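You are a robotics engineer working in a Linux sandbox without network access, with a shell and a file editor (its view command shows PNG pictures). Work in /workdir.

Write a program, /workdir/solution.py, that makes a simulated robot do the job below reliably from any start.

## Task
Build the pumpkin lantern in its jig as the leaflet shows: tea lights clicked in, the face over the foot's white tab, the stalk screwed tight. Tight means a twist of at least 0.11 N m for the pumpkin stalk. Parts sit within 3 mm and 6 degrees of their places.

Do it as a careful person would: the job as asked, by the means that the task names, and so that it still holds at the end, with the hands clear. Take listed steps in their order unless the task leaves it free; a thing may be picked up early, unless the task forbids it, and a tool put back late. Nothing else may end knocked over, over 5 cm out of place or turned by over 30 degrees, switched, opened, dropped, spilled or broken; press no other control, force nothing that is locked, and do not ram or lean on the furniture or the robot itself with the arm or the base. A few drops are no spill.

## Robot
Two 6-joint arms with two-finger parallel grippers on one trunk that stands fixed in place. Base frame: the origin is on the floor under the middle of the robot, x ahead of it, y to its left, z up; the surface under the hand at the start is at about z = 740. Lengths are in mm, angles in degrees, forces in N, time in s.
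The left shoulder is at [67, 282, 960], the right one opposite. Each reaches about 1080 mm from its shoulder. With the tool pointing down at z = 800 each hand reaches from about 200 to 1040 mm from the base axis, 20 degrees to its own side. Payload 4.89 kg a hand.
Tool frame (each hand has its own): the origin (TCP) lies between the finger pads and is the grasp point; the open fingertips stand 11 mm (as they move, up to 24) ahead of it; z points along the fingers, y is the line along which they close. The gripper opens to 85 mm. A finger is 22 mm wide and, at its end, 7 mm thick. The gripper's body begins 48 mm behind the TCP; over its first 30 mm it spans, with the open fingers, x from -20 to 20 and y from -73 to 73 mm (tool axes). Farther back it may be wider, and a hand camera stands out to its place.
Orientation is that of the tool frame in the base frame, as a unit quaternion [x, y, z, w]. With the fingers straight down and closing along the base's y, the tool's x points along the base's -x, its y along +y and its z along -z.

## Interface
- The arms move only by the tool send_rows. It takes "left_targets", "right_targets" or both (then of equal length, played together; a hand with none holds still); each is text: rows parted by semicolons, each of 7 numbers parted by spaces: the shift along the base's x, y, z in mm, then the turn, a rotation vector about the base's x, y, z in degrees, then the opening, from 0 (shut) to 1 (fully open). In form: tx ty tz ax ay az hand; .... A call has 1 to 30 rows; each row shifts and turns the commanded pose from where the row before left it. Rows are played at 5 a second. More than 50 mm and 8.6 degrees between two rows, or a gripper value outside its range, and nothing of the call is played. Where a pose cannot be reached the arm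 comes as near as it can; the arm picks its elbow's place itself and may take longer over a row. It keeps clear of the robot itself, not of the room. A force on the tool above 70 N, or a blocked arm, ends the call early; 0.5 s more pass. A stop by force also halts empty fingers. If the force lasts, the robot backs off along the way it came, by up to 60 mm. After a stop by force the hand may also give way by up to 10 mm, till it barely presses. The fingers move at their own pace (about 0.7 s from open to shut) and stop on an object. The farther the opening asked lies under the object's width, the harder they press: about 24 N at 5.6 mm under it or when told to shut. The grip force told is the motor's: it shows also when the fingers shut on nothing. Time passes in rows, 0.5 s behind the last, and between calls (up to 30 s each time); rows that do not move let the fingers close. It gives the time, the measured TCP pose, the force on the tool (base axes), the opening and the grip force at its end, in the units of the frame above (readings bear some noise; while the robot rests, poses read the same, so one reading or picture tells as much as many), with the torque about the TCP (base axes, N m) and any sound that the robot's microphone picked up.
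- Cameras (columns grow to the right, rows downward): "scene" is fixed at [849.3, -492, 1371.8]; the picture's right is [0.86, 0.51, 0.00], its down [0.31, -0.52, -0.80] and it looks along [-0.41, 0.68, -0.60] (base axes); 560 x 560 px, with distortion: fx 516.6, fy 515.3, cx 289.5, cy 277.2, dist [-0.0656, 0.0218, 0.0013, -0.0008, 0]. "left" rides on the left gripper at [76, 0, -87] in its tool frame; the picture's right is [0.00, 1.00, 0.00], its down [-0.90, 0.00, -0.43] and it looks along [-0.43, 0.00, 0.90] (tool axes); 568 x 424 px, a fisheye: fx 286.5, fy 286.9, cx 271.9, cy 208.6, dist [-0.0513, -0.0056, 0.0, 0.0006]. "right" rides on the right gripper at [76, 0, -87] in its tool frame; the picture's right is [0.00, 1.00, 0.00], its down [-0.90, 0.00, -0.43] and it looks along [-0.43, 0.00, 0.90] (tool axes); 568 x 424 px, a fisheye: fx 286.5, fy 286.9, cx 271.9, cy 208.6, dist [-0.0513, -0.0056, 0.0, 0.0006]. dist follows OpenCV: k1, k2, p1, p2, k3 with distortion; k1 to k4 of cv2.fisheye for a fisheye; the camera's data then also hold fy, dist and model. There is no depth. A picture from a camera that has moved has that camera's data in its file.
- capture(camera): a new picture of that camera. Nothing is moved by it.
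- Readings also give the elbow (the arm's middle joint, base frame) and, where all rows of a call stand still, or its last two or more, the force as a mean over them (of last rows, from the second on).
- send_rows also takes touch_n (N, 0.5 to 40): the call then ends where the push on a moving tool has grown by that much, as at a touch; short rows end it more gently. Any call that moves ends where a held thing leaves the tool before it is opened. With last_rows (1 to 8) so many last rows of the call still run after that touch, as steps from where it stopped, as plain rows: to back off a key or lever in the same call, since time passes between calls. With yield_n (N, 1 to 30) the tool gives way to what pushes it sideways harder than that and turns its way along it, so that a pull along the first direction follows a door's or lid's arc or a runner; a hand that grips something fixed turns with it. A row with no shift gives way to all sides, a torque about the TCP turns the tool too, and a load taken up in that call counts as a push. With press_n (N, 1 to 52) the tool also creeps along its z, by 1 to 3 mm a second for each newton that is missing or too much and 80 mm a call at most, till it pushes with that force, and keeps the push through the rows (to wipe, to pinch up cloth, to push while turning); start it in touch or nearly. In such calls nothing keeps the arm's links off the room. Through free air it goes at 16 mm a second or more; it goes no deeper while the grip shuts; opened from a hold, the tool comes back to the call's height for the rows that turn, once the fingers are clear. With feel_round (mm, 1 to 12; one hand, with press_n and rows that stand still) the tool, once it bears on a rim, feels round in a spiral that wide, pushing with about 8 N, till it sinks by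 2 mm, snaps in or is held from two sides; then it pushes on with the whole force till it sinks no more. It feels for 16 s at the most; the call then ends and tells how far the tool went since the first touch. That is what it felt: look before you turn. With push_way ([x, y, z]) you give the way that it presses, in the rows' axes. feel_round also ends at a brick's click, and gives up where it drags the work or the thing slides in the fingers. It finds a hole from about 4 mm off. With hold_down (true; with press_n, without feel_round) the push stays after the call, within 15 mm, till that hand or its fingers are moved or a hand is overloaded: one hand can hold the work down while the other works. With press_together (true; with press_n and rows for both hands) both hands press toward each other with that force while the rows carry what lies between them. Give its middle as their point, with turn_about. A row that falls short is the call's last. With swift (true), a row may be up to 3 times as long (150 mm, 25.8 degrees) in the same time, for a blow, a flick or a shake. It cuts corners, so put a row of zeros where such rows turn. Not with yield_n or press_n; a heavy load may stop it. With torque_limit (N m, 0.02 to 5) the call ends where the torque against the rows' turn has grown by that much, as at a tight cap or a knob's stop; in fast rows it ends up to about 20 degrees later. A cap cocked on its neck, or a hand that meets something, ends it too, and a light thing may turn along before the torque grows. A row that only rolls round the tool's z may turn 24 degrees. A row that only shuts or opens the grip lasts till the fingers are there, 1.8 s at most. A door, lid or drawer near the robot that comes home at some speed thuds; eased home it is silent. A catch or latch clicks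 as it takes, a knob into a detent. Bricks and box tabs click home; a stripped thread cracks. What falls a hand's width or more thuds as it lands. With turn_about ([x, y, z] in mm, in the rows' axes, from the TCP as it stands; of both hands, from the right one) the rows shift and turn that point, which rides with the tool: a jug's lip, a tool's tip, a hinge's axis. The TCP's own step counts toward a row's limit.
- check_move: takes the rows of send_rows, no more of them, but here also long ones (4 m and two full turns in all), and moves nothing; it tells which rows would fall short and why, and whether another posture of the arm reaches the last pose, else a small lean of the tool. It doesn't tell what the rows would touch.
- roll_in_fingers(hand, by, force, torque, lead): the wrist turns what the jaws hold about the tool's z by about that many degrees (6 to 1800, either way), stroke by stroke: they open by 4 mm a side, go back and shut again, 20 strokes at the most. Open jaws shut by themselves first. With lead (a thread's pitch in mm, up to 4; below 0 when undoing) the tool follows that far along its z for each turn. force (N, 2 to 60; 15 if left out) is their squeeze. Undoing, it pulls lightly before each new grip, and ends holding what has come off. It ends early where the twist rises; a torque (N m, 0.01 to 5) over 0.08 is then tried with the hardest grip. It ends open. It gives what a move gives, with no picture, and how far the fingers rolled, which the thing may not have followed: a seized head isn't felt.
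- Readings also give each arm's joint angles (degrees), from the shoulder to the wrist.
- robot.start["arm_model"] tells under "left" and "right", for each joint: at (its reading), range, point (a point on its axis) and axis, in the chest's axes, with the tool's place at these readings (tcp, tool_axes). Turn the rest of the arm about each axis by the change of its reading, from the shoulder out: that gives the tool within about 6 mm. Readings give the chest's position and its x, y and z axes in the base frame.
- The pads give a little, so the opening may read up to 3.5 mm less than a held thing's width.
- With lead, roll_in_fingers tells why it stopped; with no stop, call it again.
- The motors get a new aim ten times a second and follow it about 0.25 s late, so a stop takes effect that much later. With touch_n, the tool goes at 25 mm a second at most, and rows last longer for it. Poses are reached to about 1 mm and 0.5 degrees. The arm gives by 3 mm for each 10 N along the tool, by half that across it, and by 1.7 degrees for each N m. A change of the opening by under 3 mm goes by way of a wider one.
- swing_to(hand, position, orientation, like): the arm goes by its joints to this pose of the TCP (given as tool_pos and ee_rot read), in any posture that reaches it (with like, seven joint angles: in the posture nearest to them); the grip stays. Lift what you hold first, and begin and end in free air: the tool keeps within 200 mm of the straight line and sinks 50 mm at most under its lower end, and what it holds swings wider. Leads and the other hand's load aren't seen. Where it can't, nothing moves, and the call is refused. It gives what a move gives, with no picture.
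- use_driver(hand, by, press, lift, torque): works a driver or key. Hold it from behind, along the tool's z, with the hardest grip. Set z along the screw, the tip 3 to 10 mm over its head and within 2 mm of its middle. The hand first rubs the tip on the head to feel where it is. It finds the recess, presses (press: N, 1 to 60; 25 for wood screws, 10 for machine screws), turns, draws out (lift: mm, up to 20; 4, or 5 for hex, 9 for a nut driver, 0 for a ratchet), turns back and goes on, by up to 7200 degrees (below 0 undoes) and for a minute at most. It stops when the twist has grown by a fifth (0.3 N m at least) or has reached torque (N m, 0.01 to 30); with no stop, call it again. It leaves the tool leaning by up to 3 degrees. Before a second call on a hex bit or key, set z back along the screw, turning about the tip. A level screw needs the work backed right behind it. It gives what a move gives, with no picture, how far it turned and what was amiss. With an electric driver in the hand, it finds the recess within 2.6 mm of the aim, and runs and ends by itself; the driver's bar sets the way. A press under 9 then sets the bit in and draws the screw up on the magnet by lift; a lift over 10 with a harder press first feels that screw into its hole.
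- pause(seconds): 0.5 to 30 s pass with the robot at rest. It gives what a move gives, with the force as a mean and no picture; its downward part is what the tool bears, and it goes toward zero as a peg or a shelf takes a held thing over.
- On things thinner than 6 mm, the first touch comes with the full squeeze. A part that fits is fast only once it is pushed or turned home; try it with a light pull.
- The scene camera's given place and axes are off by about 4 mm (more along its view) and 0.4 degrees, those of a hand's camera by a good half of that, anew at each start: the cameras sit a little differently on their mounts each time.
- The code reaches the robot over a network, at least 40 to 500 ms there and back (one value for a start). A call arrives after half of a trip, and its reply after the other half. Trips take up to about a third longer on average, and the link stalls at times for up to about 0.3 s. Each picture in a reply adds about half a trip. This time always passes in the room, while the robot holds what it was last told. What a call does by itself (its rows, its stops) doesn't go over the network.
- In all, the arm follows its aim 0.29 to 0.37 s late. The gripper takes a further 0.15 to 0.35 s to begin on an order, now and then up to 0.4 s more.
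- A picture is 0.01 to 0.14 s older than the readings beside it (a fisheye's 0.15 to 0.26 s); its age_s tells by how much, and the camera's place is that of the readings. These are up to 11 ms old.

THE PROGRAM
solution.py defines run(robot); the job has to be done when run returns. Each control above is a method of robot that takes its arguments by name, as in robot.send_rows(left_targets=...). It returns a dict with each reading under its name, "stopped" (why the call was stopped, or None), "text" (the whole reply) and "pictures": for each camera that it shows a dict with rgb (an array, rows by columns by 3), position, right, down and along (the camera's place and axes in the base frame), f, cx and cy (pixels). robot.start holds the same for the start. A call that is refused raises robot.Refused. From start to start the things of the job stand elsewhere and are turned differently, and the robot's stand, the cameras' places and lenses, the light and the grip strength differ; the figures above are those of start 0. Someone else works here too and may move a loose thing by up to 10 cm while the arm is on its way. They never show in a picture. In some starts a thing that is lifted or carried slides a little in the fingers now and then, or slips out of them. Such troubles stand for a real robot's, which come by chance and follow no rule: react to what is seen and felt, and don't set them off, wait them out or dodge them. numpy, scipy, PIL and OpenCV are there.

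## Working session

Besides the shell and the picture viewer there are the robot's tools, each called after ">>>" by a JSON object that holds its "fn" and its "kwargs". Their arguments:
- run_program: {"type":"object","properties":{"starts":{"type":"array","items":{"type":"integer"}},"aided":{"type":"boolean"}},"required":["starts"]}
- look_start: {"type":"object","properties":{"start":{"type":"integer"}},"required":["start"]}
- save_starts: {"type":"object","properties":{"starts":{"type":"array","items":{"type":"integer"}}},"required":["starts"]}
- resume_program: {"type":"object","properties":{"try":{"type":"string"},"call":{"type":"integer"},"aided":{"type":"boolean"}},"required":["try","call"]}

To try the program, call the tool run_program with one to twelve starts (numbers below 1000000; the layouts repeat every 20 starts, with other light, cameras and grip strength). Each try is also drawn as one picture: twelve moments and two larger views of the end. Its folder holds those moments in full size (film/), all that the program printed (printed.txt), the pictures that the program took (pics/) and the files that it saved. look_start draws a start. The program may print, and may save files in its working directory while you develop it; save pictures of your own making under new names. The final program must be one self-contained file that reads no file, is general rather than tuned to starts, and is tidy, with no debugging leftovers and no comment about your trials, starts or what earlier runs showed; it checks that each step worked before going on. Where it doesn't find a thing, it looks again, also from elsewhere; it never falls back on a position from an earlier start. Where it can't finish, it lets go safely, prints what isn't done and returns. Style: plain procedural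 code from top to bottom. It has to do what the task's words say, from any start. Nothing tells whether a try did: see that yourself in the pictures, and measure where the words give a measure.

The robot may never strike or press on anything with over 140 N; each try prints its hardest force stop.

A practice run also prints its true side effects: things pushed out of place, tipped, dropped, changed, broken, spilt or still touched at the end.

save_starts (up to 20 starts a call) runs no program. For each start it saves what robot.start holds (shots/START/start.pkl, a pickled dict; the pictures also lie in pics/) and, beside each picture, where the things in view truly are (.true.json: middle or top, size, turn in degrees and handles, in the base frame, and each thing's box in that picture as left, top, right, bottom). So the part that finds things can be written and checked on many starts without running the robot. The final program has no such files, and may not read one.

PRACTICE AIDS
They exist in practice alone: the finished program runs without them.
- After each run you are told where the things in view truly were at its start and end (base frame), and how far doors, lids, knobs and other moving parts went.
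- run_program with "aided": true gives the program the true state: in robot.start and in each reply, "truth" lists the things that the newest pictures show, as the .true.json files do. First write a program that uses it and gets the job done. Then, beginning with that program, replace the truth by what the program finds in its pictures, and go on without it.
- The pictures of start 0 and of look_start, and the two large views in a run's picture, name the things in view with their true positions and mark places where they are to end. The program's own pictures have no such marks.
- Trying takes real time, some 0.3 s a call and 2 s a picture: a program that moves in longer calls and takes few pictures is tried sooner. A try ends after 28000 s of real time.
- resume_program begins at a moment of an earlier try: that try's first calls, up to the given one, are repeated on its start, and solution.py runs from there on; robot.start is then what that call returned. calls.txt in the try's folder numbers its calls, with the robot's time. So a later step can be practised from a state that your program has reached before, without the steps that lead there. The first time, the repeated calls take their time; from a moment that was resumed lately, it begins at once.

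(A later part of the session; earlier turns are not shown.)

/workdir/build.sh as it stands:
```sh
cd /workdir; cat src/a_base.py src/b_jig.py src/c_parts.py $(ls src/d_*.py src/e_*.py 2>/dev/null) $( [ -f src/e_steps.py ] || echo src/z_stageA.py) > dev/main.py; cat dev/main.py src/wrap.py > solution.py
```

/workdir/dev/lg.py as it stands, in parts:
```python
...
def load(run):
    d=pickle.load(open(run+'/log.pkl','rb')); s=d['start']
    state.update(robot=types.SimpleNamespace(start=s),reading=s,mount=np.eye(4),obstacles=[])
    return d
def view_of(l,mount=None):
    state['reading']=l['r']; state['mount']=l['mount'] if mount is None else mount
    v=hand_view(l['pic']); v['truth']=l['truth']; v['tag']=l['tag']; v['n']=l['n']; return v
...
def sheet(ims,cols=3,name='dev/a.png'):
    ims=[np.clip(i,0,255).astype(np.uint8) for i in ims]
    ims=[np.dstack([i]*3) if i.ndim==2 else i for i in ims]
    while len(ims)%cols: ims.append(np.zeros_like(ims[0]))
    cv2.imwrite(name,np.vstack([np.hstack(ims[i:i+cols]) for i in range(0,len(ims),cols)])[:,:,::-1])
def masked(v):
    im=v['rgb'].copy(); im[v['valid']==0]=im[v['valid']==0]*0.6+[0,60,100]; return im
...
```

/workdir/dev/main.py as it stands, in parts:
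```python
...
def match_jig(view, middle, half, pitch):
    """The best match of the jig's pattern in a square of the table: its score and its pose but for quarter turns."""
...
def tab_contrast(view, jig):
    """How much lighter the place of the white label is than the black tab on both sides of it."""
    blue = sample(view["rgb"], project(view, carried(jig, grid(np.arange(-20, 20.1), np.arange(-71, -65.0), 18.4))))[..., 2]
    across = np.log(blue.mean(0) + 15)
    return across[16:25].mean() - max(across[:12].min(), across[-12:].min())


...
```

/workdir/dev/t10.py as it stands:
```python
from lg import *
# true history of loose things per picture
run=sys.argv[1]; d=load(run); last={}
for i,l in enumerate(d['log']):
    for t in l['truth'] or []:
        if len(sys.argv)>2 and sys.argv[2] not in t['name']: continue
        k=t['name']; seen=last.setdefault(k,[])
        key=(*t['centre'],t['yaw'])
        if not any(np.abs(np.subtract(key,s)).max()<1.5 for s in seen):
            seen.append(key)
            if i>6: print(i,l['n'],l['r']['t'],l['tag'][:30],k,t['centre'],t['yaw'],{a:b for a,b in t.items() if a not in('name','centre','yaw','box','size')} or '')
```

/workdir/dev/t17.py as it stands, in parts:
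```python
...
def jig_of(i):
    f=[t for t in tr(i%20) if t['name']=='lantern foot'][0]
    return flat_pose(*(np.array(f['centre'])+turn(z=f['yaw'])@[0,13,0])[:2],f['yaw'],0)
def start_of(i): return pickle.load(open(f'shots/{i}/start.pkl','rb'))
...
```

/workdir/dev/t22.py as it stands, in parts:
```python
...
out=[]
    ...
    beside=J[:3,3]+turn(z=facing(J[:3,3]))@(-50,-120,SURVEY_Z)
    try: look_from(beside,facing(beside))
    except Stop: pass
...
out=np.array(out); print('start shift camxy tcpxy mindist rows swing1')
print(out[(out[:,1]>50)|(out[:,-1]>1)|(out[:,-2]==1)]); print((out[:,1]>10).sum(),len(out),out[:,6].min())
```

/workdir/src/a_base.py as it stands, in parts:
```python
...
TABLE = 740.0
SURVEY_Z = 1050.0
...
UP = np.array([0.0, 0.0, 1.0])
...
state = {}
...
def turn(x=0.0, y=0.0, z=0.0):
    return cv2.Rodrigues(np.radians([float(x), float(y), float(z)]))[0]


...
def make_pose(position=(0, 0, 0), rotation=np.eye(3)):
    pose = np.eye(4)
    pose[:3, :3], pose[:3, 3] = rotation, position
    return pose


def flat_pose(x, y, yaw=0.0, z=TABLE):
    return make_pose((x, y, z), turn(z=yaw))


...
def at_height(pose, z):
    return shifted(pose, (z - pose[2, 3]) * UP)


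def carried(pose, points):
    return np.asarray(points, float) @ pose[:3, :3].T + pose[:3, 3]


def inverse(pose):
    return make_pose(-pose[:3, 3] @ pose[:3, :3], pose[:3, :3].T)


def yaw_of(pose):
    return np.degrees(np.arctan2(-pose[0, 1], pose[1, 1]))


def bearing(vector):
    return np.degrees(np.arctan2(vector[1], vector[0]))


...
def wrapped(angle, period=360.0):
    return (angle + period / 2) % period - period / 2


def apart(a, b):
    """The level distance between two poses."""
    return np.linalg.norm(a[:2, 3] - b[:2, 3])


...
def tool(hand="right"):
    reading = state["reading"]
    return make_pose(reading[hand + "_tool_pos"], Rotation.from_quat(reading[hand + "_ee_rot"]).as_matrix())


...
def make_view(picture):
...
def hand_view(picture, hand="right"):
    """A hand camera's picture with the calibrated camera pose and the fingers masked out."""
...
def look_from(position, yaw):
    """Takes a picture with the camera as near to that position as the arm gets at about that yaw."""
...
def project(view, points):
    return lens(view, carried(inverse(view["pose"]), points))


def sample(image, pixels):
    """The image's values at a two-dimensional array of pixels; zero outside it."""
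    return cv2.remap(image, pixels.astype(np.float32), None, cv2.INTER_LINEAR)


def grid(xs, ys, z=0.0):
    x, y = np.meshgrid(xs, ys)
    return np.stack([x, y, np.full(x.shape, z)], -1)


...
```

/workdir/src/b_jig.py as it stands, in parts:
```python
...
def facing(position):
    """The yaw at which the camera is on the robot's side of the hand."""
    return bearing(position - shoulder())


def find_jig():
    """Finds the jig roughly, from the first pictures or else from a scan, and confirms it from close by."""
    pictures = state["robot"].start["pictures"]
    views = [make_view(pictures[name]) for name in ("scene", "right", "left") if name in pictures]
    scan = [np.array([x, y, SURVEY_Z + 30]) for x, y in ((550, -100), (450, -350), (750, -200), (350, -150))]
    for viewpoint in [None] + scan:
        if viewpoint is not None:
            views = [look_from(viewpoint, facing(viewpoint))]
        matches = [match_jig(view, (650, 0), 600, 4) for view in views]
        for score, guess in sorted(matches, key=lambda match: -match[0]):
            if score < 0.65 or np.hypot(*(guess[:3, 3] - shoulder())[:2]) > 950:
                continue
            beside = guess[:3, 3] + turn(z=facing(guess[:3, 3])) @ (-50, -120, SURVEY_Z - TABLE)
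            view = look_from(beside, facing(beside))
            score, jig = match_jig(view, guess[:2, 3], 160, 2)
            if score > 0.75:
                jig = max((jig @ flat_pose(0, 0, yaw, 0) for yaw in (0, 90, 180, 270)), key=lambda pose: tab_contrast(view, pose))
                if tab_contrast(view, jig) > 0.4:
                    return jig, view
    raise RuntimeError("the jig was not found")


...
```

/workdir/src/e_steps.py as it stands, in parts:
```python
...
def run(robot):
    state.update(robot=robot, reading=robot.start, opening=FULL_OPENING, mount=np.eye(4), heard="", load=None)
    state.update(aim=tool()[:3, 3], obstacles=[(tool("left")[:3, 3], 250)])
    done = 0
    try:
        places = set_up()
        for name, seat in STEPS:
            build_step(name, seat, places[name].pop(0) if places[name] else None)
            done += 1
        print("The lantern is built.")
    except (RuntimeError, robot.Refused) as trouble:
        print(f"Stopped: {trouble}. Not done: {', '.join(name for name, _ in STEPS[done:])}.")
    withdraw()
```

```bash
cd /workdir; python3 - <<'E'
def sub(path, old, new):
    s=open(path).read(); assert s.count(old)==1,(path,old,s.count(old)); open(path,'w').write(s.replace(old,new))
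B='src/b_jig.py'
sub(B,'''            beside = guess[:3, 3] + turn(z=facing(guess[:3, 3])) @ (-50, -120, SURVEY_Z - TABLE)
            view = look_from(beside, facing(beside))
''','''            view = look_beside(guess[:3, 3])
''')
sub(B,'''def find_jig():''','''def look_beside(place):
    """A picture from the right of a place on the table, far enough out to stay off the left hand."""
    for side in (120, 170, 220, 270):
        position = place + turn(z=facing(place)) @ (-50, -side, SURVEY_Z - TABLE)
        if apart(make_pose(position), tool("left")) > 320:
            break
    return look_from(position, facing(position))


def find_jig():''')
sub('src/e_steps.py','obstacles=[(tool("left")[:3, 3], 250)]','obstacles=[(tool("left")[:3, 3], 200)]')
sub('dev/t22.py',"250)])","200)])")
sub('dev/t22.py',"try: look_from(beside,facing(beside))","try: look_beside(J[:3,3]+TABLE*UP)")
sub('dev/t22.py',"(out[:,1]>50)","(out[:,1]>60)")
E
sh build.sh; OMP_NUM_THREADS=1 python3 dev/t22.py
```

```text
start shift camxy tcpxy mindist rows swing1
[[   9.   60.  108. -113.   76.  -66.  298.   25.    0.]
 [  15.    0.  114.  -63.  130.   -9.  393.    1.    0.]
 [  17.   60.  114. -106.   79.  -62.  301.   23.    0.]
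 [ 109.   60.  108. -113.   76.  -66.  303.   28.    0.]
 [ 123.  100.  187.  127.  160.  177.  350.   29.    0.]
 [ 125.  141.  253.  -96.  231.  -44.  285.   35.   19.]
 [ 129.  110.  194. -133.  168.  -83.  302.   29.    0.]
 [ 137.   60.  114. -106.   79.  -62.  314.   25.    0.]
 [ 145.  141.  253.  -96.  231.  -44.  235.   41.   20.]
 [ 147.    0.  114.  -63.  130.   -9.  364.    1.    0.]
 [ 149.  110.  194. -133.  168.  -83.  280.   31.   16.]
 [ 166.    0.  118.  -54.  130.    1.  412.    1.    0.]
 [ 167.    0.  114.  -63.  130.   -9.  431.    1.    0.]
 [ 169.   69.  154. -113.  125.  -65.  310.   27.    0.]
 [ 175.    0.  114.  -63.  130.   -9.  376.    1.    0.]
 [ 177.   60.  114. -106.   79.  -62.  307.   25.    0.]
 [ 185.   96.  212.  -76.  187.  -26.  298.   32.   14.]
 [ 189.   69.  154. -113.  125.  -65.  312.   29.    0.]
 [ 197.   60.  114. -106.   79.  -62.  299.   24.    0.]]
37 105 234.99039229737923
```

>>> {"fn": "run_program", "kwargs": {"starts": [145,125,149,185,129,123,166,167,175,169], "aided": true}}

```text
start 145: the program ran to its end; ended at 48 s after 31 calls; force stops 0; side effects: none; picture: runs/022_start145/film.png
truly, at the start (base frame, mm): pumpkin shell middle [540.0, -30.0, 786.0], turned 130.0 degrees; pumpkin lid middle [374.0, 182.0, 748.0], turned 49.0 degrees; leaf collar middle [800.0, -113.0, 744.0], turned 153.0 degrees; tea light middle [504.0, 183.0, 759.0], turned -153.0 degrees; tea light middle [707.0, -39.0, 759.0], turned -141.0 degrees; pumpkin stalk middle [795.0, 105.0, 756.0], turned 86.0 degrees; lantern foot middle [624.0, 107.0, 811.0], turned -45.0 degrees; leaflet middle [905.0, 272.0, 873.0], turned -53.0 degrees; ball of twine middle [529.0, 327.0, 776.0], turned -56.0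 degrees; ghost middle [849.0, -269.0, 778.0], turned -45.0 degrees; house side middle [902.0, -216.0, 779.0], turned -45.0 degrees; slotted block middle [902.0, -216.0, 748.0], turned -45.0 degrees; house roof middle [951.0, -442.0, 789.0], turned -45.0 degrees; door gable middle [955.0, -163.0, 811.0], turned -45.0 degrees
truly, at the end (base frame, mm): pumpkin shell middle [540.0, -30.0, 786.0], turned 130.0 degrees; pumpkin lid middle [374.0, 182.0, 748.0], turned 49.0 degrees; leaf collar middle [800.0, -113.0, 744.0], turned 153.0 degrees; tea light middle [504.0, 183.0, 759.0], turned -153.0 degrees; tea light middle [707.0, -39.0, 759.0], turned -141.0 degrees; pumpkin stalk middle [795.0, 105.0, 756.0], turned 86.0 degrees; lantern foot middle [624.0, 107.0, 811.0], turned -45.0 degrees; leaflet middle [905.0, 272.0, 873.0], turned -53.0 degrees; ball of twine middle [529.0, 327.0, 776.0], turned -56.0 degrees; door gable middle [955.0, -163.0, 811.0], turned -45.0 degrees; house side middle [902.0, -216.0, 779.0], turned -45.0 degrees; ghost middle [849.0, -269.0, 778.0], turned -45.0 degrees; slotted block middle [902.0, -216.0, 748.0], turned -45.0 degrees
Stopped: the jig was not found. Not done: tea light, tea light, shell, lid, collar, stalk.
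wall 69 cpu 9 sim 48 calls 31 pics 10

start 125: the program ran to its end; ended at 44 s after 28 calls; force stops 0; side effects: none; picture: runs/022_start125/film.png
truly, at the start (base frame, mm): pumpkin shell middle [540.0, -30.0, 786.0], turned 130.0 degrees; pumpkin lid middle [374.0, 182.0, 748.0], turned 49.0 degrees; leaf collar middle [800.0, -113.0, 744.0], turned 153.0 degrees; tea light middle [504.0, 183.0, 759.0], turned -153.0 degrees; tea light middle [707.0, -39.0, 759.0], turned -141.0 degrees; pumpkin stalk middle [795.0, 105.0, 756.0], turned 86.0 degrees; ghost middle [849.0, -269.0, 778.0], turned -45.0 degrees; lantern foot middle [624.0, 107.0, 811.0], turned -45.0 degrees; ball of twine middle [529.0, 327.0, 776.0], turned -56.0 degrees; house side middle [902.0, -216.0, 779.0], turned -45.0 degrees; slotted block middle [902.0, -216.0, 748.0], turned -45.0 degrees; door gable middle [955.0, -163.0, 811.0], turned -45.0 degrees; leaflet middle [905.0, 272.0, 873.0], turned -53.0 degrees; house roof middle [951.0, -442.0, 789.0], turned -45.0 degrees
truly, at the end (base frame, mm): pumpkin shell middle [540.0, -30.0, 786.0], turned 130.0 degrees; pumpkin lid middle [374.0, 182.0, 748.0], turned 49.0 degrees; leaf collar middle [800.0, -113.0, 744.0], turned 153.0 degrees; tea light middle [504.0, 183.0, 759.0], turned -153.0 degrees; tea light middle [707.0, -39.0, 759.0], turned -141.0 degrees; pumpkin stalk middle [795.0, 105.0, 756.0], turned 86.0 degrees; lantern foot middle [624.0, 107.0, 811.0], turned -45.0 degrees; ball of twine middle [529.0, 327.0, 776.0], turned -56.0 degrees; leaflet middle [905.0, 272.0, 873.0], turned -53.0 degrees
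Stopped: the jig was not found. Not done: tea light, tea light, shell, lid, collar, stalk.
wall 62 cpu 8 sim 44 calls 28 pics 9

start 149: the program ran to its end; ended at 45 s after 25 calls; force stops 0; side effects: none; picture: runs/022_start149/film.png
truly, at the start (base frame, mm): pumpkin shell middle [428.0, 161.0, 786.0], turned -82.0 degrees; pumpkin lid middle [538.0, 59.0, 748.0], turned -128.0 degrees; leaf collar middle [859.0, -3.0, 744.0], turned -17.0 degrees; tea light middle [730.0, 0.0, 759.0], turned -53.0 degrees; tea light middle [671.0, -179.0, 759.0], turned 43.0 degrees; pumpkin stalk middle [587.0, -85.0, 756.0], turned -151.0 degrees; ball of twine middle [582.0, 347.0, 776.0], turned -53.0 degrees; lantern foot middle [659.0, 143.0, 811.0], turned -45.0 degrees; ghost middle [884.0, -233.0, 778.0], turned -45.0 degrees; house side middle [937.0, -180.0, 779.0], turned -45.0 degrees; slotted block middle [937.0, -180.0, 748.0], turned -45.0 degrees; leaflet middle [924.0, 337.0, 873.0], turned -52.0 degrees; door gable middle [990.0, -127.0, 811.0], turned -45.0 degrees
truly, at the end (base frame, mm): pumpkin shell middle [428.0, 161.0, 786.0], turned -82.0 degrees; pumpkin lid middle [538.0, 59.0, 748.0], turned -128.0 degrees; leaf collar middle [859.0, -3.0, 744.0], turned -17.0 degrees; tea light middle [730.0, 0.0, 759.0], turned -53.0 degrees; tea light middle [671.0, -179.0, 759.0], turned 43.0 degrees; pumpkin stalk middle [587.0, -85.0, 756.0], turned -151.0 degrees; ball of twine middle [582.0, 347.0, 776.0], turned -53.0 degrees; lantern foot middle [659.0, 143.0, 811.0], turned -45.0 degrees; leaflet middle [924.0, 337.0, 873.0], turned -52.0 degrees
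Stopped: the jig was not found. Not done: tea light, tea light, shell, lid, collar, stalk.
wall 63 cpu 8 sim 45 calls 25 pics 8

start 185: the program ran to its end; ended at 61 s after 31 calls; force stops 0; side effects: none; picture: runs/022_start185/film.png
truly, at the start (base frame, mm): pumpkin shell middle [540.0, -30.0, 786.0], turned 130.0 degrees; pumpkin lid middle [374.0, 182.0, 748.0], turned 49.0 degrees; leaf collar middle [800.0, -113.0, 744.0], turned 153.0 degrees; tea light middle [504.0, 183.0, 759.0], turned -153.0 degrees; tea light middle [707.0, -39.0, 759.0], turned -141.0 degrees; pumpkin stalk middle [795.0, 105.0, 756.0], turned 86.0 degrees; ball of twine middle [529.0, 327.0, 776.0], turned -56.0 degrees; lantern foot middle [624.0, 107.0, 811.0], turned -45.0 degrees; leaflet middle [905.0, 272.0, 873.0], turned -53.0 degrees; ghost middle [849.0, -269.0, 778.0], turned -45.0 degrees
truly, at the end (base frame, mm): pumpkin shell middle [540.0, -30.0, 786.0], turned 130.0 degrees; pumpkin lid middle [374.0, 182.0, 748.0], turned 49.0 degrees; leaf collar middle [800.0, -113.0, 744.0], turned 153.0 degrees; tea light middle [504.0, 183.0, 759.0], turned -153.0 degrees; tea light middle [707.0, -39.0, 759.0], turned -141.0 degrees; pumpkin stalk middle [795.0, 105.0, 756.0], turned 86.0 degrees; ball of twine middle [529.0, 327.0, 776.0], turned -56.0 degrees; lantern foot middle [624.0, 107.0, 811.0], turned -45.0 degrees; door gable middle [955.0, -163.0, 811.0], turned -45.0 degrees; house side middle [902.0, -216.0, 779.0], turned -45.0 degrees; ghost middle [849.0, -269.0, 778.0], turned -45.0 degrees; slotted block middle [902.0, -216.0, 748.0], turned -45.0 degrees; leaflet middle [905.0, 272.0, 873.0], turned -53.0 degrees
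Stopped: the jig was not found. Not done: tea light, tea light, shell, lid, collar, stalk.
wall 78 cpu 8 sim 61 calls 31 pics 10

start 129: the program ran to its end; ended at 39 s after 25 calls; force stops 0; side effects: none; picture: runs/022_start129/film.png
truly, at the start (base frame, mm): pumpkin shell middle [428.0, 161.0, 786.0], turned -82.0 degrees; pumpkin lid middle [538.0, 59.0, 748.0], turned -128.0 degrees; leaf collar middle [859.0, -3.0, 744.0], turned -17.0 degrees; tea light middle [730.0, 0.0, 759.0], turned -53.0 degrees; tea light middle [671.0, -179.0, 759.0], turned 43.0 degrees; pumpkin stalk middle [587.0, -85.0, 756.0], turned -151.0 degrees; ball of twine middle [582.0, 347.0, 776.0], turned -53.0 degrees; lantern foot middle [659.0, 143.0, 811.0], turned -45.0 degrees; ghost middle [884.0, -233.0, 778.0], turned -45.0 degrees; house side middle [937.0, -180.0, 779.0], turned -45.0 degrees; slotted block middle [937.0, -180.0, 748.0], turned -45.0 degrees; door gable middle [990.0, -127.0, 811.0], turned -45.0 degrees
truly, at the end (base frame, mm): pumpkin shell middle [428.0, 161.0, 786.0], turned -82.0 degrees; pumpkin lid middle [538.0, 59.0, 748.0], turned -128.0 degrees; leaf collar middle [859.0, -3.0, 744.0], turned -17.0 degrees; tea light middle [730.0, 0.0, 759.0], turned -53.0 degrees; tea light middle [671.0, -179.0, 759.0], turned 43.0 degrees; pumpkin stalk middle [587.0, -85.0, 756.0], turned -151.0 degrees; ball of twine middle [582.0, 347.0, 776.0], turned -53.0 degrees; lantern foot middle [659.0, 143.0, 811.0], turned -45.0 degrees
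Stopped: the jig was not found. Not done: tea light, tea light, shell, lid, collar, stalk.
wall 58 cpu 8 sim 39 calls 25 pics 8

start 123: the program ran to its end; ended at 656 s after 268 calls; force stops 0; side effects: none; picture: runs/022_start123/film.png
truly, at the start (base frame, mm): pumpkin shell middle [520.0, 265.0, 786.0], turned -55.0 degrees; pumpkin lid middle [291.0, 23.0, 748.0], turned -103.0 degrees; leaf collar middle [497.0, -71.0, 744.0], turned -97.0 degrees; tea light middle [355.0, 141.0, 759.0], turned -40.0 degrees; tea light middle [503.0, -217.0, 759.0], turned -22.0 degrees; pumpkin stalk middle [425.0, -46.0, 756.0], turned -89.0 degrees; lantern foot middle [517.0, 85.0, 811.0], turned -90.0 degrees; ball of twine middle [649.0, 318.0, 776.0], turned -97.0 degrees; door gable middle [560.0, -340.0, 811.0], turned -90.0 degrees; house side middle [485.0, -340.0, 779.0], turned -90.0 degrees; ghost middle [410.0, -340.0, 778.0], turned -90.0 degrees; slotted block middle [485.0, -340.0, 748.0], turned -90.0 degrees; leaflet middle [844.0, 36.0, 873.0], turned -98.0 degrees
truly, at the end (base frame, mm): pumpkin shell middle [530.0, 85.0, 800.0], turned -89.0 degrees; pumpkin lid middle [531.0, 85.0, 848.0], turned 111.0 degrees; leaf collar middle [530.0, 82.0, 860.0], turned -89.0 degrees; tea light middle [530.0, 110.0, 775.0], turned -42.0 degrees; tea light middle [530.0, 60.0, 775.0], turned -148.0 degrees; pumpkin stalk middle [530.0, 85.0, 881.0], turned 77.0 degrees; lantern foot middle [517.0, 85.0, 811.0], turned -89.0 degrees; ball of twine middle [649.0, 318.0, 776.0], turned -97.0 degrees
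The tea light is not where it was; looking around. | The lantern is built.
wall 968 cpu 26 sim 656 calls 268 pics 48

start 166: the program ran to its end; ended at 862 s after 378 calls; force stops 0; side effects: none; picture: runs/022_start166/film.png
truly, at the start (base frame, mm): pumpkin shell middle [437.0, 180.0, 786.0], turned -46.0 degrees; pumpkin lid middle [321.0, 60.0, 748.0], turned -1.0 degrees; leaf collar middle [614.0, -74.0, 744.0], turned -10.0 degrees; tea light middle [460.0, -18.0, 759.0], turned 17.0 degrees; tea light middle [520.0, -115.0, 759.0], turned -96.0 degrees; pumpkin stalk middle [735.0, -67.0, 756.0], turned 96.0 degrees; ball of twine middle [532.0, 344.0, 776.0], turned -54.0 degrees; leaflet middle [830.0, 214.0, 873.0], turned -27.0 degrees; ghost middle [813.0, -304.0, 778.0], turned -45.0 degrees; house side middle [866.0, -251.0, 779.0], turned -45.0 degrees; slotted block middle [866.0, -251.0, 748.0], turned -45.0 degrees; door gable middle [919.0, -198.0, 811.0], turned -45.0 degrees; lantern foot middle [588.0, 72.0, 811.0], turned -45.0 degrees
truly, at the end (base frame, mm): pumpkin shell middle [598.0, 80.0, 800.0], turned -43.0 degrees; pumpkin lid middle [597.0, 81.0, 848.0], turned -162.0 degrees; leaf collar middle [596.0, 78.0, 860.0], turned -117.0 degrees; tea light middle [615.0, 64.0, 775.0], turned -92.0 degrees; tea light middle [580.0, 99.0, 775.0], turned 69.0 degrees; pumpkin stalk middle [598.0, 81.0, 881.0], turned -20.0 degrees; lantern foot middle [588.0, 72.0, 811.0], turned -44.0 degrees; ball of twine middle [532.0, 344.0, 776.0], turned -54.0 degrees; leaflet middle [830.0, 214.0, 873.0], turned -27.0 degrees
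The lantern is built.
wall 1332 cpu 27 sim 862 calls 378 pics 55

start 167: the program ran to its end; ended at 701 s after 260 calls; force stops 0; side effects: none; picture: runs/022_start167/film.png
truly, at the start (base frame, mm): pumpkin shell middle [463.0, 131.0, 786.0], turned -10.0 degrees; pumpkin lid middle [685.0, -121.0, 748.0], turned -7.0 degrees; leaf collar middle [758.0, 71.0, 744.0], turned 4.0 degrees; tea light middle [768.0, -160.0, 759.0], turned -113.0 degrees; tea light middle [609.0, -229.0, 759.0], turned 55.0 degrees; pumpkin stalk middle [812.0, -60.0, 756.0], turned 42.0 degrees; leaflet middle [799.0, 247.0, 873.0], turned -46.0 degrees; lantern foot middle [588.0, 1.0, 811.0], turned -45.0 degrees; ball of twine middle [545.0, 246.0, 776.0], turned -81.0 degrees; ghost middle [813.0, -375.0, 778.0], turned -45.0 degrees; house side middle [866.0, -322.0, 779.0], turned -45.0 degrees; slotted block middle [866.0, -322.0, 748.0], turned -45.0 degrees
truly, at the end (base frame, mm): pumpkin shell middle [597.0, 11.0, 800.0], turned -45.0 degrees; pumpkin lid middle [597.0, 11.0, 848.0], turned -18.0 degrees; leaf collar middle [599.0, 9.0, 860.0], turned -44.0 degrees; tea light middle [580.0, 28.0, 775.0], turned 3.0 degrees; tea light middle [615.0, -7.0, 775.0], turned -10.0 degrees; pumpkin stalk middle [597.0, 11.0, 881.0], turned 167.0 degrees; leaflet middle [799.0, 247.0, 873.0], turned -46.0 degrees; lantern foot middle [588.0, 1.0, 811.0], turned -45.0 degrees; ball of twine middle [545.0, 246.0, 776.0], turned -81.0 degrees
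The lantern is built.
wall 1052 cpu 23 sim 700 calls 260 pics 44

start 175: the program ran to its end; ended at 633 s after 271 calls; force stops 0; side effects: none; picture: runs/022_start175/film.png
truly, at the start (base frame, mm): pumpkin shell middle [376.0, -11.0, 786.0], turned 126.0 degrees; pumpkin lid middle [606.0, -158.0, 748.0], turned 154.0 degrees; leaf collar middle [729.0, -84.0, 744.0], turned -93.0 degrees; tea light middle [614.0, -289.0, 759.0], turned -18.0 degrees; tea light middle [761.0, 16.0, 759.0], turned 8.0 degrees; pumpkin stalk middle [718.0, -173.0, 756.0], turned -116.0 degrees; leaflet middle [816.0, 216.0, 873.0], turned -49.0 degrees; ghost middle [813.0, -375.0, 778.0], turned -45.0 degrees; house side middle [866.0, -322.0, 779.0], turned -45.0 degrees; ball of twine middle [501.0, 210.0, 776.0], turned -21.0 degrees; slotted block middle [866.0, -322.0, 748.0], turned -45.0 degrees; door gable middle [919.0, -269.0, 811.0], turned -45.0 degrees; house roof middle [916.0, -548.0, 789.0], turned -45.0 degrees; lantern foot middle [588.0, 1.0, 811.0], turned -45.0 degrees
truly, at the end (base frame, mm): pumpkin shell middle [598.0, 10.0, 800.0], turned -45.0 degrees; pumpkin lid middle [598.0, 10.0, 848.0], turned 136.0 degrees; leaf collar middle [597.0, 8.0, 860.0], turned -115.0 degrees; tea light middle [580.0, 28.0, 775.0], turned 126.0 degrees; tea light middle [615.0, -7.0, 775.0], turned 152.0 degrees; pumpkin stalk middle [598.0, 11.0, 881.0], turned 7.0 degrees; leaflet middle [816.0, 216.0, 873.0], turned -49.0 degrees; ball of twine middle [501.0, 210.0, 776.0], turned -21.0 degrees; lantern foot middle [588.0, 1.0, 811.0], turned -44.0 degrees
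The tea light is not where it was; looking around. | The lantern is built.
wall 1011 cpu 23 sim 633 calls 271 pics 47

start 169: the program ran to its end; ended at 685 s after 286 calls; force stops 0; side effects: none; picture: runs/022_start169/film.png
truly, at the start (base frame, mm): pumpkin shell middle [428.0, 161.0, 786.0], turned -82.0 degrees; pumpkin lid middle [538.0, 59.0, 748.0], turned -128.0 degrees; leaf collar middle [859.0, -3.0, 744.0], turned -17.0 degrees; tea light middle [730.0, 0.0, 759.0], turned -53.0 degrees; tea light middle [671.0, -179.0, 759.0], turned 43.0 degrees; pumpkin stalk middle [587.0, -85.0, 756.0], turned -151.0 degrees; ball of twine middle [582.0, 347.0, 776.0], turned -53.0 degrees; lantern foot middle [659.0, 143.0, 811.0], turned -45.0 degrees
truly, at the end (base frame, mm): pumpkin shell middle [668.0, 153.0, 800.0], turned -45.0 degrees; pumpkin lid middle [668.0, 152.0, 848.0], turned 14.0 degrees; leaf collar middle [670.0, 153.0, 860.0], turned 28.0 degrees; tea light middle [650.0, 169.0, 775.0], turned -41.0 degrees; tea light middle [686.0, 135.0, 775.0], turned 139.0 degrees; pumpkin stalk middle [668.0, 152.0, 881.0], turned 55.0 degrees; lantern foot middle [659.0, 143.0, 811.0], turned -44.0 degrees; ball of twine middle [582.0, 347.0, 776.0], turned -53.0 degrees
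The lid is not where it was; looking around. | The lantern is built.
wall 1033 cpu 27 sim 684 calls 286 pics 53
```

```bash
cd /workdir; cat > dev/t23.py <<'E'
from t17 import *
ims=[]
for run in sorted(glob.glob('runs/022_*')+glob.glob('runs/020_*')+glob.glob('runs/016_*')):
    i=int(run.split('start')[1]); J=at_height(jig_of(i),TABLE); d=load(run)
    for k,l in enumerate([l for l in d['log'] if 'find_jig' in l['tag'] and ('beside' in l['tag'] or '022' not in run)][:1]):
        v=view_of(l,np.eye(4)); sc,jig=match_jig(v,J[:2,3],160,2)
        cs=[round(float(tab_contrast(v,jig@flat_pose(0,0,y,0))),2) for y in (0,90,180,270)]
        print(run[-12:],carried(inverse(J),v['pose'][:3,3]),round(sc,2),(inverse(J)@jig)[:2,3],round(wrapped(yaw_of(jig)-yaw_of(J),90)),cs)
        if '022' in run and i in (145,125,149,185,129,123):
            steps=np.arange(-110,110.1,0.5); ims.append(sample(masked(v),project(v,carried(J,grid(steps,-steps,12)))))
sheet(ims,3)
E
OMP_NUM_THREADS=1 python3 dev/t23.py;  OMP_NUM_THREADS=1 python3 dev/st.py 'runs/022_*'
```

```text
/016_start20 [123. -54. 412.] 0.85 [3. 0.] 0 [0.16, -0.02, 0.01, 1.16]
/016_start23 [125.  57. 412.] 0.92 [6. 0.] 0 [0.09, 0.0, 0.1, 1.06]
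/016_start25 [119. -55. 411.] 0.82 [0. 0.] 0 [0.08, 0.0, 0.06, 1.21]
/016_start28 [134. -14. 412.] 0.9 [ 6. -4.] 0 [0.12, -0.0, 0.01, 1.04]
/016_start29 [ 125. -102.  412.] 0.92 [ 1. -4.] 0 [0.11, 0.02, 0.0, 1.22]
/016_start30 [125. -20. 410.] 0.95 [ 2. -2.] 0 [0.14, 0.01, 0.06, 1.0]
/016_start31 [112.  49. 411.] 0.91 [2. 2.] 0 [0.09, -0.0, 0.14, 1.02]
/016_start33 [114. -64. 410.] 0.88 [ 4. -1.] 0 [0.1, -0.0, 0.1, 1.15]
/016_start35 [118. -72. 410.] 0.95 [ 3. -3.] 0 [0.13, 0.0, 0.05, 1.17]
/016_start37 [ 114. -106.  410.] 0.9 [0. 0.] 0 [0.11, 0.02, 0.02, 1.23]
/016_start38 [113. -64. 411.] 0.9 [ 0. -3.] 0 [0.12, 0.01, 0.09, 1.12]
/016_start39 [116.  57. 412.] 0.93 [4. 2.] 0 [0.11, -0.01, 0.08, 0.92]
020_start119 [113.  54. 410.] 0.92 [2. 2.] 0 [0.11, -0.01, 0.12, 1.11]
020_start125 [108. -59. 412.] 0.85 [0. 0.] 0 [0.06, -0.02, 0.01, 1.38]
020_start139 [129.  52. 410.] 0.92 [6. 0.] 0 [0.07, 0.01, 0.12, 1.06]
020_start143 [115.  54. 411.] 0.93 [2. 4.] 0 [0.14, -0.0, 0.06, 1.24]
020_start145 [112. -57. 412.] 0.87 [-6.  0.] 0 [0.1, 0.0, 0.04, 1.15]
020_start147 [114. -61. 412.] 0.93 [-1.  1.] 0 [0.08, 0.01, 0.04, 0.94]
020_start149 [ 109. -117.  410.] 0.93 [ 1. -1.] 0 [0.12, -0.02, 0.04, 1.23]
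/020_start15 [118. -69. 410.] 0.95 [ 1. -1.] 0 [0.13, 0.01, 0.04, 1.16]
020_start151 [120.  60. 414.] 0.92 [2. 2.] 0 [0.08, 0.03, 0.09, 1.11]
022_start123 [185. 128. 410.] 0.9 [2. 0.] 0 [0.17, -0.04, -0.06, 0.99]
022_start125 [244. -99. 412.] 0.46 [ 28. -31.] 33 [-0.14, -0.0, -0.03, 0.13]
022_start129 [ 190. -138.  411.] 0.71 [ 1. -1.] 0 [0.11, 0.01, 0.01, 1.19]
022_start145 [247. -99. 411.] 0.41 [ 28. -37.] 42 [-0.31, -0.2, -0.01, -0.02]
022_start149 [ 197. -138.  411.] 0.7 [ 4. -1.] 0 [0.15, 0.01, 0.03, 1.08]
022_start166 [115. -54. 410.] 0.94 [-1. -1.] 0 [0.08, -0.01, 0.06, 1.12]
022_start167 [115. -77. 411.] 0.92 [-1. -4.] 0 [0.14, 0.0, 0.07, 1.23]
022_start169 [ 157. -116.  410.] 0.81 [ 4. -1.] 0 [0.12, 0.01, 0.11, 1.02]
022_start175 [123. -74. 410.] 0.96 [ 4. -4.] 0 [0.14, 0.02, 0.02, 0.8]
022_start185 [204. -93. 411.] 0.64 [13. -7.] 18 [-0.23, -0.05, 0.27, -0.02]
tart123 tea h0.14 - | tea? | tea h0.67 | lid c6 | col h0.65   
tart125    
tart129    
tart145    
tart149    
tart166 col h0.64 hold0.48 | sta L18 hold0.44 -   
tart167 she sit(1.7,1.0,2.2) | col hold0.56   
tart169 tea c3 | she L3 sit(2.3,1.0,-0.3) | lid - | lid? | col c7 fetch h0.69 - | sta c7   
tart175 tea? | she sit(2.3,1.0,0.1) | sta L3 hold0.52   
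tart185    
```

View /workdir/dev/a.png

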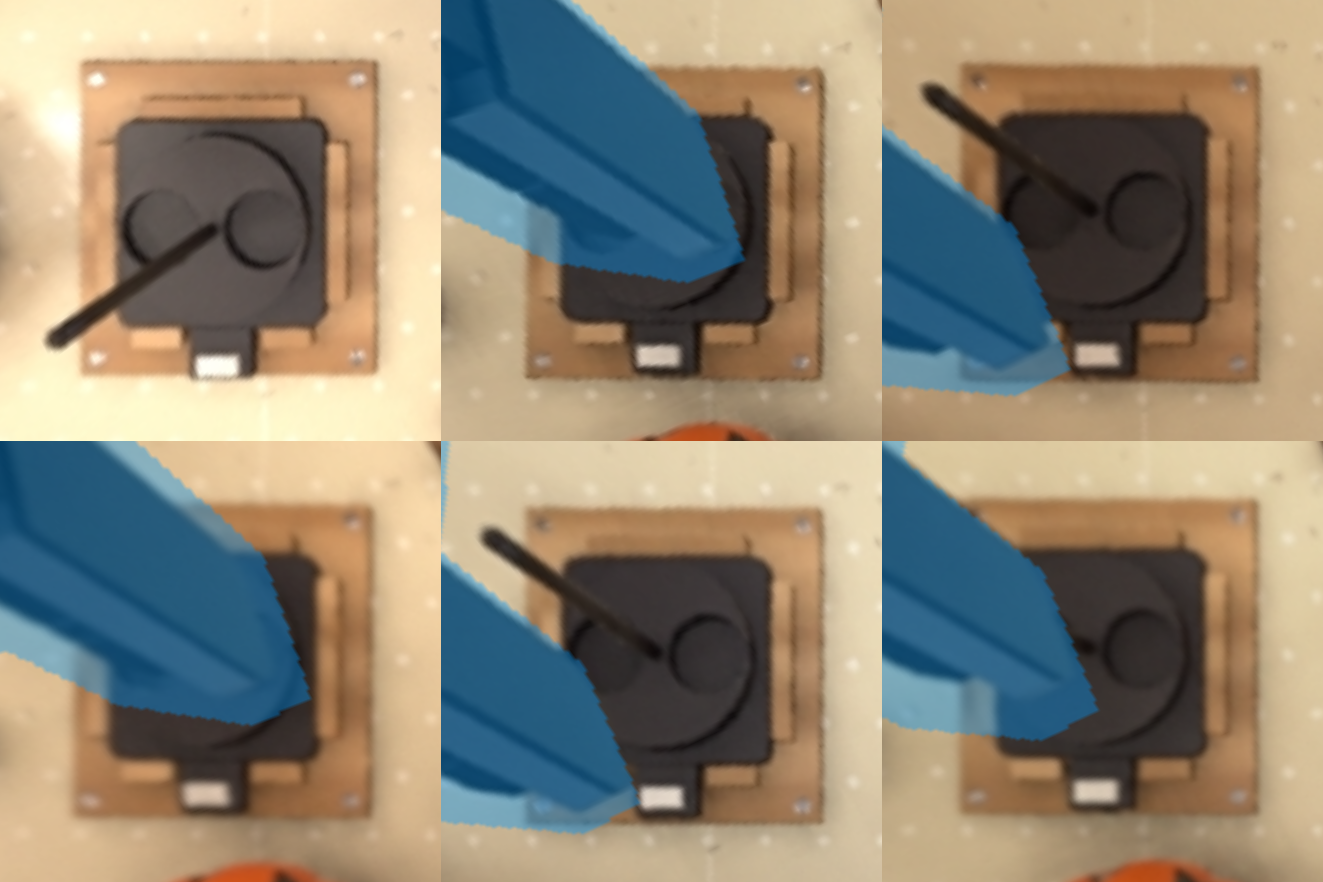

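```bash
cd /workdir; python3 - <<'E'
def sub(path, old, new):
    s=open(path).read(); assert s.count(old)==1,(path,old,s.count(old)); open(path,'w').write(s.replace(old,new))
B='src/b_jig.py'
sub(B,'''def look_beside(place):
    """A picture from the right of a place on the table, far enough out to stay off the left hand."""''','''def look_beside(place, angle):
    """A picture from the right of a place on the table, far enough out to stay off the left hand.

    The place lies at that angle from the way the hand faces; beyond 90, the fingers don't hide it.
    """''')
sub(B,'''    return look_from(position, facing(position))


def find_jig''','''    return look_from(position, bearing(place - position) - angle)


def find_jig''')
sub(B,'for viewpoint in [None] + scan:','for attempt, viewpoint in enumerate([None] + scan):')
sub(B,'look_beside(guess[:3, 3])','look_beside(guess[:3, 3], 110 + 10 * attempt)')
sub('dev/t22.py',"look_beside(J[:3,3]+TABLE*UP)","look_beside(J[:3,3]+TABLE*UP,110)")
sub('dev/t22.py',"    def pl(","""    T0=tool(); pic=dict(s['pictures']['right']); M=got['view']@inverse(T0)
    for k in ('right','down','along'): pic[k]=M[:3,:3]@pic[k]
    state['reading']=dict(s,right_tool_pos=got['view'][:3,3],right_ee_rot=Rotation.from_matrix(got['view'][:3,:3]).as_quat())
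    v=hand_view(pic); st=np.arange(-96,97,4.); vis=sample(v['valid'],project(v,carried(J,grid(st,st,752)))).mean(); state['reading']=s
    if vis<0.99: print('vis',i,round(vis,2))
    def pl(""")
E
sh build.sh; OMP_NUM_THREADS=1 python3 dev/t22.py; sed -n '/^stalk/,$p' runs/022_start166/out.txt; OMP_NUM_THREADS=1 python3 dev/t10.py runs/022_start166 stalk
```

```text
vis 5 0.87
vis 100 0.87
vis 105 0.87
vis 118 0.86
vis 120 0.87
vis 125 0.6
vis 129 0.86
vis 140 0.87
vis 145 0.6
vis 149 0.86
vis 158 0.86
vis 165 0.87
vis 169 0.91
vis 185 0.66
vis 189 0.92
vis 198 0.87
start shift camxy tcpxy mindist rows swing1
[[  15.    0.  114.  -63.  156.  -26.  422.    1.    0.]
 [ 123.  100.  187.  127.  173.  181.  364.   29.    0.]
 [ 125.  141.  253.  -96.  308.  -84.  366.   35.   19.]
 [ 129.  102.  200. -114.  256. -104.  390.   29.    0.]
 [ 145.  141.  253.  -96.  308.  -84.  320.   41.   20.]
 [ 147.    0.  114.  -63.  156.  -26.  394.    1.    0.]
 [ 149.  102.  200. -114.  256. -104.  370.   31.   16.]
 [ 166.    0.  118.  -54.  158.  -14.  443.    1.    0.]
 [ 167.    0.  114.  -63.  156.  -26.  461.    1.    0.]
 [ 175.    0.  114.  -63.  156.  -26.  406.    1.    0.]
 [ 185.  100.  218.  -57.  274.  -47.  384.   32.   14.]]
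29 105 319.51307967717105
stalk t 417.5
   cand stalk [735.  -67.1] 1.0 0.99 0.98
   grasp stalk cost 0.1 yaw 48 direct True
   hover [734.46 -67.7 ] 0.82
   gripped [-0.97  0.09  0.  ] 0.79 w 24.8 [-0.53 -0.07 35.6 ]
   hold 0.0 -0.1 0.71 w 24.8
   lower [0. 0.] off [ 0.92 -0.21  3.  ] 
   lower [0.9 0. ] off [ 1.32 -1.01  3.4 ] 
   hold -0.0 0.2 0.5 w 24.8
   lower [0.5 0.8] off [1.52 0.49 3.2 ] 
   lower [-0.4  0.8] off [-1.08  0.49  2.3 ] 
   lower [-0.9  0. ] off [-1.18 -0.41  2.4 ] 
   lower [-0.5 -0.8] off [ 0.02 -0.61  2.4 ] 
   hold -0.0 0.2 0.46 w 24.8
   lower [ 0.5 -0.8] off [ 0.82 -0.21  2.3 ] 
   lower [1.8 0. ] off [1.22 0.69 2.8 ] 
   lower [1.4 1.2] off [0.92 1.19 2.5 ] 
   lower [0.3 1.8] off [-0.18  1.79  3.1 ] 
   hold -0.0 0.1 0.54 w 24.8
   lower [-0.9  1.6] off [-0.08  1.79  2.8 ] 
   lower [-1.7  0.6] off [-1.38  0.79  2.9 ] 
   lower [-1.7 -0.6] off [-0.78 -1.01  3.2 ] 
   lower [-0.9 -1.6] off [-1.88 -1.71  4.1 ] 
   hold -0.0 0.2 0.5 w 24.8
   lower [ 0.3 -1.8] off [ 0.12 -0.91  2.6 ] 
   lower [ 1.4 -1.2] off [ 1.82 -1.21  3.8 ] 
   lower [2.7 0. ] off [2.22 0.39 3.9 ] 
   lower [2.3 1.3] off [1.92 1.89 3.8 ] 
   hold -0.0 0.4 0.44 w 24.8
stalk t 628.9
   cand stalk [734.9 -67. ] 1.0 1.0 0.98
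   grasp stalk cost 0.1 yaw 48 direct True
   hover [734.66 -67.22] 0.79
   gripped [ 0.15 -0.    0.  ] 0.81 w 24.6 [ 0.31  0.06 35.7 ]
   hold -0.0 -0.2 0.77 w 24.6
   lower [0. 0.] off [0.27 0.38 0.1 ] 
   stroke 314 touch 0.0 sank 1.3 None
   stroke 314 touch -1.3 sank 0.9 None
   rolled 1060.0 126.1 None None
   rolled 470.0 124.5 the twist at the wrist rose to the torque asked for None
   foot [596.67  81.88 -43.39] 0.73
   sits stalk [1.22 0.41] 0.96 turned 0.0
The lantern is built.
43 210 459.3 check_hold/put_in/build_step pumpkin stalk [595.0, 81.0, 923.0] -125.0 {'tilt': 0, 'foot_top_z': [907.0, 940.0]}
44 226 483.7 check_hold/lower_into/put_in pumpkin stalk [599.0, 80.0, 892.0] -125.0 {'tilt': 0, 'foot_top_z': [876.0, 908.0]}
45 245 511.7 check_hold/lower_into/put_in pumpkin stalk [597.0, 80.0, 891.0] -125.0 {'tilt': 0, 'foot_top_z': [875.0, 907.0]}
46 265 540.8 check_hold/lower_into/put_in pumpkin stalk [598.0, 83.0, 891.0] -125.0 {'tilt': 0, 'foot_top_z': [875.0, 907.0]}
48 316 614.2 check_hold/lower_into/put_in pumpkin stalk [600.0, 83.0, 892.0] -125.0 {'tilt': 0, 'foot_top_z': [876.0, 908.0]}
49 324 635.1 look_from/look_at/locate pumpkin stalk [735.0, -67.0, 756.0] -134.0 {'tilt': 0, 'foot_top_z': [740.0, 772.0]}
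53 340 671.3 check_hold/put_in/build_step pumpkin stalk [598.0, 79.0, 924.0] 5.0 {'tilt': 0, 'foot_top_z': [908.0, 940.0]}
54 377 859.6 look_from/look_at/inspect pumpkin stalk [598.0, 81.0, 881.0] -20.0 {'tilt': 0, 'foot_top_z': [865.0, 897.0]}
```

```bash
cd /workdir; cat > dev/t24.py <<'E'
from t17 import *
import main
class Stop(Exception): pass
S={i:(start_of(i),jig_of(i)) for i in sorted(int(x) for x in os.listdir('shots') if x.isdigit())}
for angle in (60,70,80,90,95,100,105,110,120):
    vs=[]
    for i,(s,J) in S.items():
        state.update(robot=types.SimpleNamespace(start=s),reading=s,mount=np.eye(4),opening=85.0,obstacles=[(np.array(s['left_tool_pos']),200)])
        got={}
        def trav(p): got['view']=p; raise Stop
        main.travel=trav
        try: look_beside(J[:3,3]+TABLE*UP,angle)
        except Stop: pass
        T0=tool(); pic=dict(s['pictures']['right']); M=got['view']@inverse(T0)
        for k in ('right','down','along'): pic[k]=M[:3,:3]@pic[k]
        state['reading']=dict(s,right_tool_pos=got['view'][:3,3],right_ee_rot=Rotation.from_matrix(got['view'][:3,:3]).as_quat())
        v=hand_view(pic); st=np.arange(-96,97,4.); vs.append((round(float(sample(v['valid'],project(v,carried(J,grid(st,st,752)))).mean()),2),i,np.round(project(v,carried(J,(0,0,752)))).tolist()))
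    print(angle,sorted(vs)[:5],np.median([x[0] for x in vs]))
E
OMP_NUM_THREADS=1 python3 dev/t24.py; grep -h -A8 '^stalk' runs/01[46]*/out.txt runs/02*/out.txt | grep lower | awk '{print}' | sed 's/.*off//' | tr -d '[]' | awk '{printf "%.1f:%.1f ", sqrt($1*$1+$2*$2), $3}'
```

```text
60 [(0.86, 123, [397.0, 219.0]), (0.92, 126, [374.0, 204.0]), (0.92, 148, [374.0, 204.0]), (0.93, 6, [374.0, 204.0]), (0.93, 116, [374.0, 204.0])] 0.99
70 [(0.76, 125, [342.0, 298.0]), (0.77, 145, [341.0, 298.0]), (0.84, 185, [332.0, 275.0]), (0.93, 5, [321.0, 251.0]), (0.93, 100, [321.0, 251.0])] 1.0
80 [(0.65, 125, [356.0, 290.0]), (0.66, 145, [356.0, 290.0]), (0.8, 185, [354.0, 264.0]), (0.89, 129, [322.0, 283.0]), (0.89, 149, [322.0, 283.0])] 1.0
90 [(0.61, 125, [380.0, 274.0]), (0.61, 145, [380.0, 274.0]), (0.77, 185, [364.0, 256.0]), (0.82, 149, [335.0, 280.0]), (0.83, 129, [335.0, 281.0])] 1.0
95 [(0.61, 125, [381.0, 272.0]), (0.62, 145, [381.0, 272.0]), (0.75, 185, [373.0, 248.0]), (0.79, 129, [347.0, 275.0]), (0.79, 149, [347.0, 274.0])] 1.0
100 [(0.63, 125, [392.0, 262.0]), (0.63, 145, [391.0, 262.0]), (0.87, 185, [368.0, 36.0]), (0.93, 120, [342.0, 47.0]), (0.94, 5, [341.0, 48.0])] 1.0
105 [(0.71, 125, [379.0, 17.0]), (0.71, 145, [379.0, 17.0]), (0.81, 185, [358.0, 28.0]), (0.91, 5, [332.0, 42.0]), (0.91, 100, [332.0, 42.0])] 1.0
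110 [(0.6, 125, [367.0, 8.0]), (0.6, 145, [367.0, 8.0]), (0.66, 185, [335.0, 14.0]), (0.86, 118, [323.0, 37.0]), (0.86, 129, [370.0, 34.0])] 1.0
120 [(0.38, 125, [329.0, -12.0]), (0.38, 145, [329.0, -12.0]), (0.56, 185, [311.0, 5.0]), (0.64, 149, [336.0, 13.0]), (0.65, 129, [336.0, 14.0])] 1.0
0.5:0.2 0.5:0.3 0.5:-0.3 0.6:3.2 1.1:1.9 0.7:0.0 1.0:2.8 1.6:3.0 0.4:-0.2 0.4:0.2 0.5:0.4 0.6:-0.4 0.7:-0.1 0.4:0.4 1.0:0.3 0.9:2.0 1.7:-0.1 0.6:-0.0 0.9:2.8 0.7:0.3 1.6:-0.4 0.6:0.0 0.3:0.5 0.4:0.3 0.2:3.1 0.7:-0.0 0.2:0.2 0.8:3.2 1.1:-0.4 1.7:2.7 0.7:2.4 0.4:-0.2 0.6:0.6 1.1:3.0 1.3:3.3 0.3:0.0 1.2:0.0 0.3:2.5 0.5:0.2 0.8:3.1 1.0:0.1 0.9:3.0 1.7:3.4 0.5:0.1 0.5:2.7 1.5:0.0 0.5:1.6 0.3:2.4 1.4:2.7 
```

```bash
cd /workdir; cat > dev/t25.py <<'E'
from t17 import *
R=[]
for i in sorted(int(x) for x in os.listdir('shots') if x.isdigit()):
    s=start_of(i); J=jig_of(i); state.update(robot=types.SimpleNamespace(start=s),reading=s,mount=np.eye(4)); row=[]
    for n in ('scene','right','left'):
        v=make_view(s['pictures'][n]); sc,g=match_jig(v,(650,0),600,4)
        if sc<0.55: continue
        sc2,jig=match_jig(v,g[:2,3],160,2)
        if jig is None: continue
        Q=[jig@flat_pose(0,0,y,0) for y in (0,90,180,270)]; cs=[tab_contrast(v,q) for q in Q]; k=np.argmax(cs)
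        ok=apart(Q[k],J)<25 and abs(wrapped(yaw_of(Q[k])-yaw_of(J)))<8
        row.append((n[0],round(sc,2),round(sc2,2),round(float(cs[k]),2),round(apart(Q[k],J)),round(wrapped(yaw_of(Q[k])-yaw_of(J))),bool(ok)))
    R+=row
    good=[r for r in row if r[1]>0.65 and r[2]>0.7 and r[3]>0.4]
    near=np.linalg.norm(carried(inverse(J),s['left_tool_pos'])[:2])
    if not good or not all(r[-1] for r in good) or near<150: print(i,round(near),row)
print('wrong ones',sorted([r for r in R if not r[-1]],key=lambda r:-min(r[2]-0.7,r[3]-0.4))[:8])
print('err',np.percentile([r[4] for r in R if r[-1]],[50,95,100]))
E
time OMP_NUM_THREADS=1 python3 dev/t25.py
```

```text
123 135 [('s', 0.75, 0.76, 0.88, 14, 0, True), ('r', 0.89, 0.89, 0.86, 4, 0, True), ('l', 0.89, 0.89, 1.16, 2, 0, True)]
125 79 [('s', 0.87, 0.88, 1.03, 9, 0, True), ('r', 0.79, 0.8, 1.43, 5, 0, True), ('l', 0.83, 0.84, 1.12, 1, 0, True)]
131 171 [('s', 0.73, 0.73, 0.82, 4, -9, False), ('r', 0.88, 0.88, 1.08, 4, 0, True), ('l', 0.87, 0.87, 1.23, 5, 0, True)]
145 107 [('s', 0.85, 0.86, 1.24, 7, 0, True), ('r', 0.8, 0.81, 0.93, 8, 0, True), ('l', 0.82, 0.83, 1.14, 1, 0, True)]
149 119 [('s', 0.89, 0.89, 0.95, 19, 3, True), ('r', 0.89, 0.9, 1.16, 5, 0, True), ('l', 0.91, 0.91, 0.85, 5, 0, True)]
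185 121 [('s', 0.84, 0.85, 1.06, 6, 0, True), ('r', 0.71, 0.72, 0.91, 6, 0, True), ('l', 0.7, 0.7, 1.11, 5, 0, True)]
196 241 [('s', 0.74, 0.74, 0.7, 5, 9, False), ('r', 0.92, 0.92, 1.0, 5, 0, True), ('l', 0.59, 0.59, 0.67, 6, 75, False)]
wrong ones [('s', 0.74, 0.74, 0.7, 5, 9, False), ('s', 0.73, 0.73, 0.82, 4, -9, False), ('s', 0.69, 0.69, 0.41, 11, -9, False), ('l', 0.65, 0.66, 0.9, 6, 90, False), ('l', 0.63, 0.64, 1.13, 6, 90, False), ('l', 0.64, 0.64, 0.97, 1, 93, False), ('l', 0.61, 0.62, 0.68, 6, 93, False), ('l', 0.61, 0.62, 0.32, 20, -81, False)]
err [ 5. 14. 22.]
real	5m48.808s
user	5m39.179s
sys	0m2.173s
```

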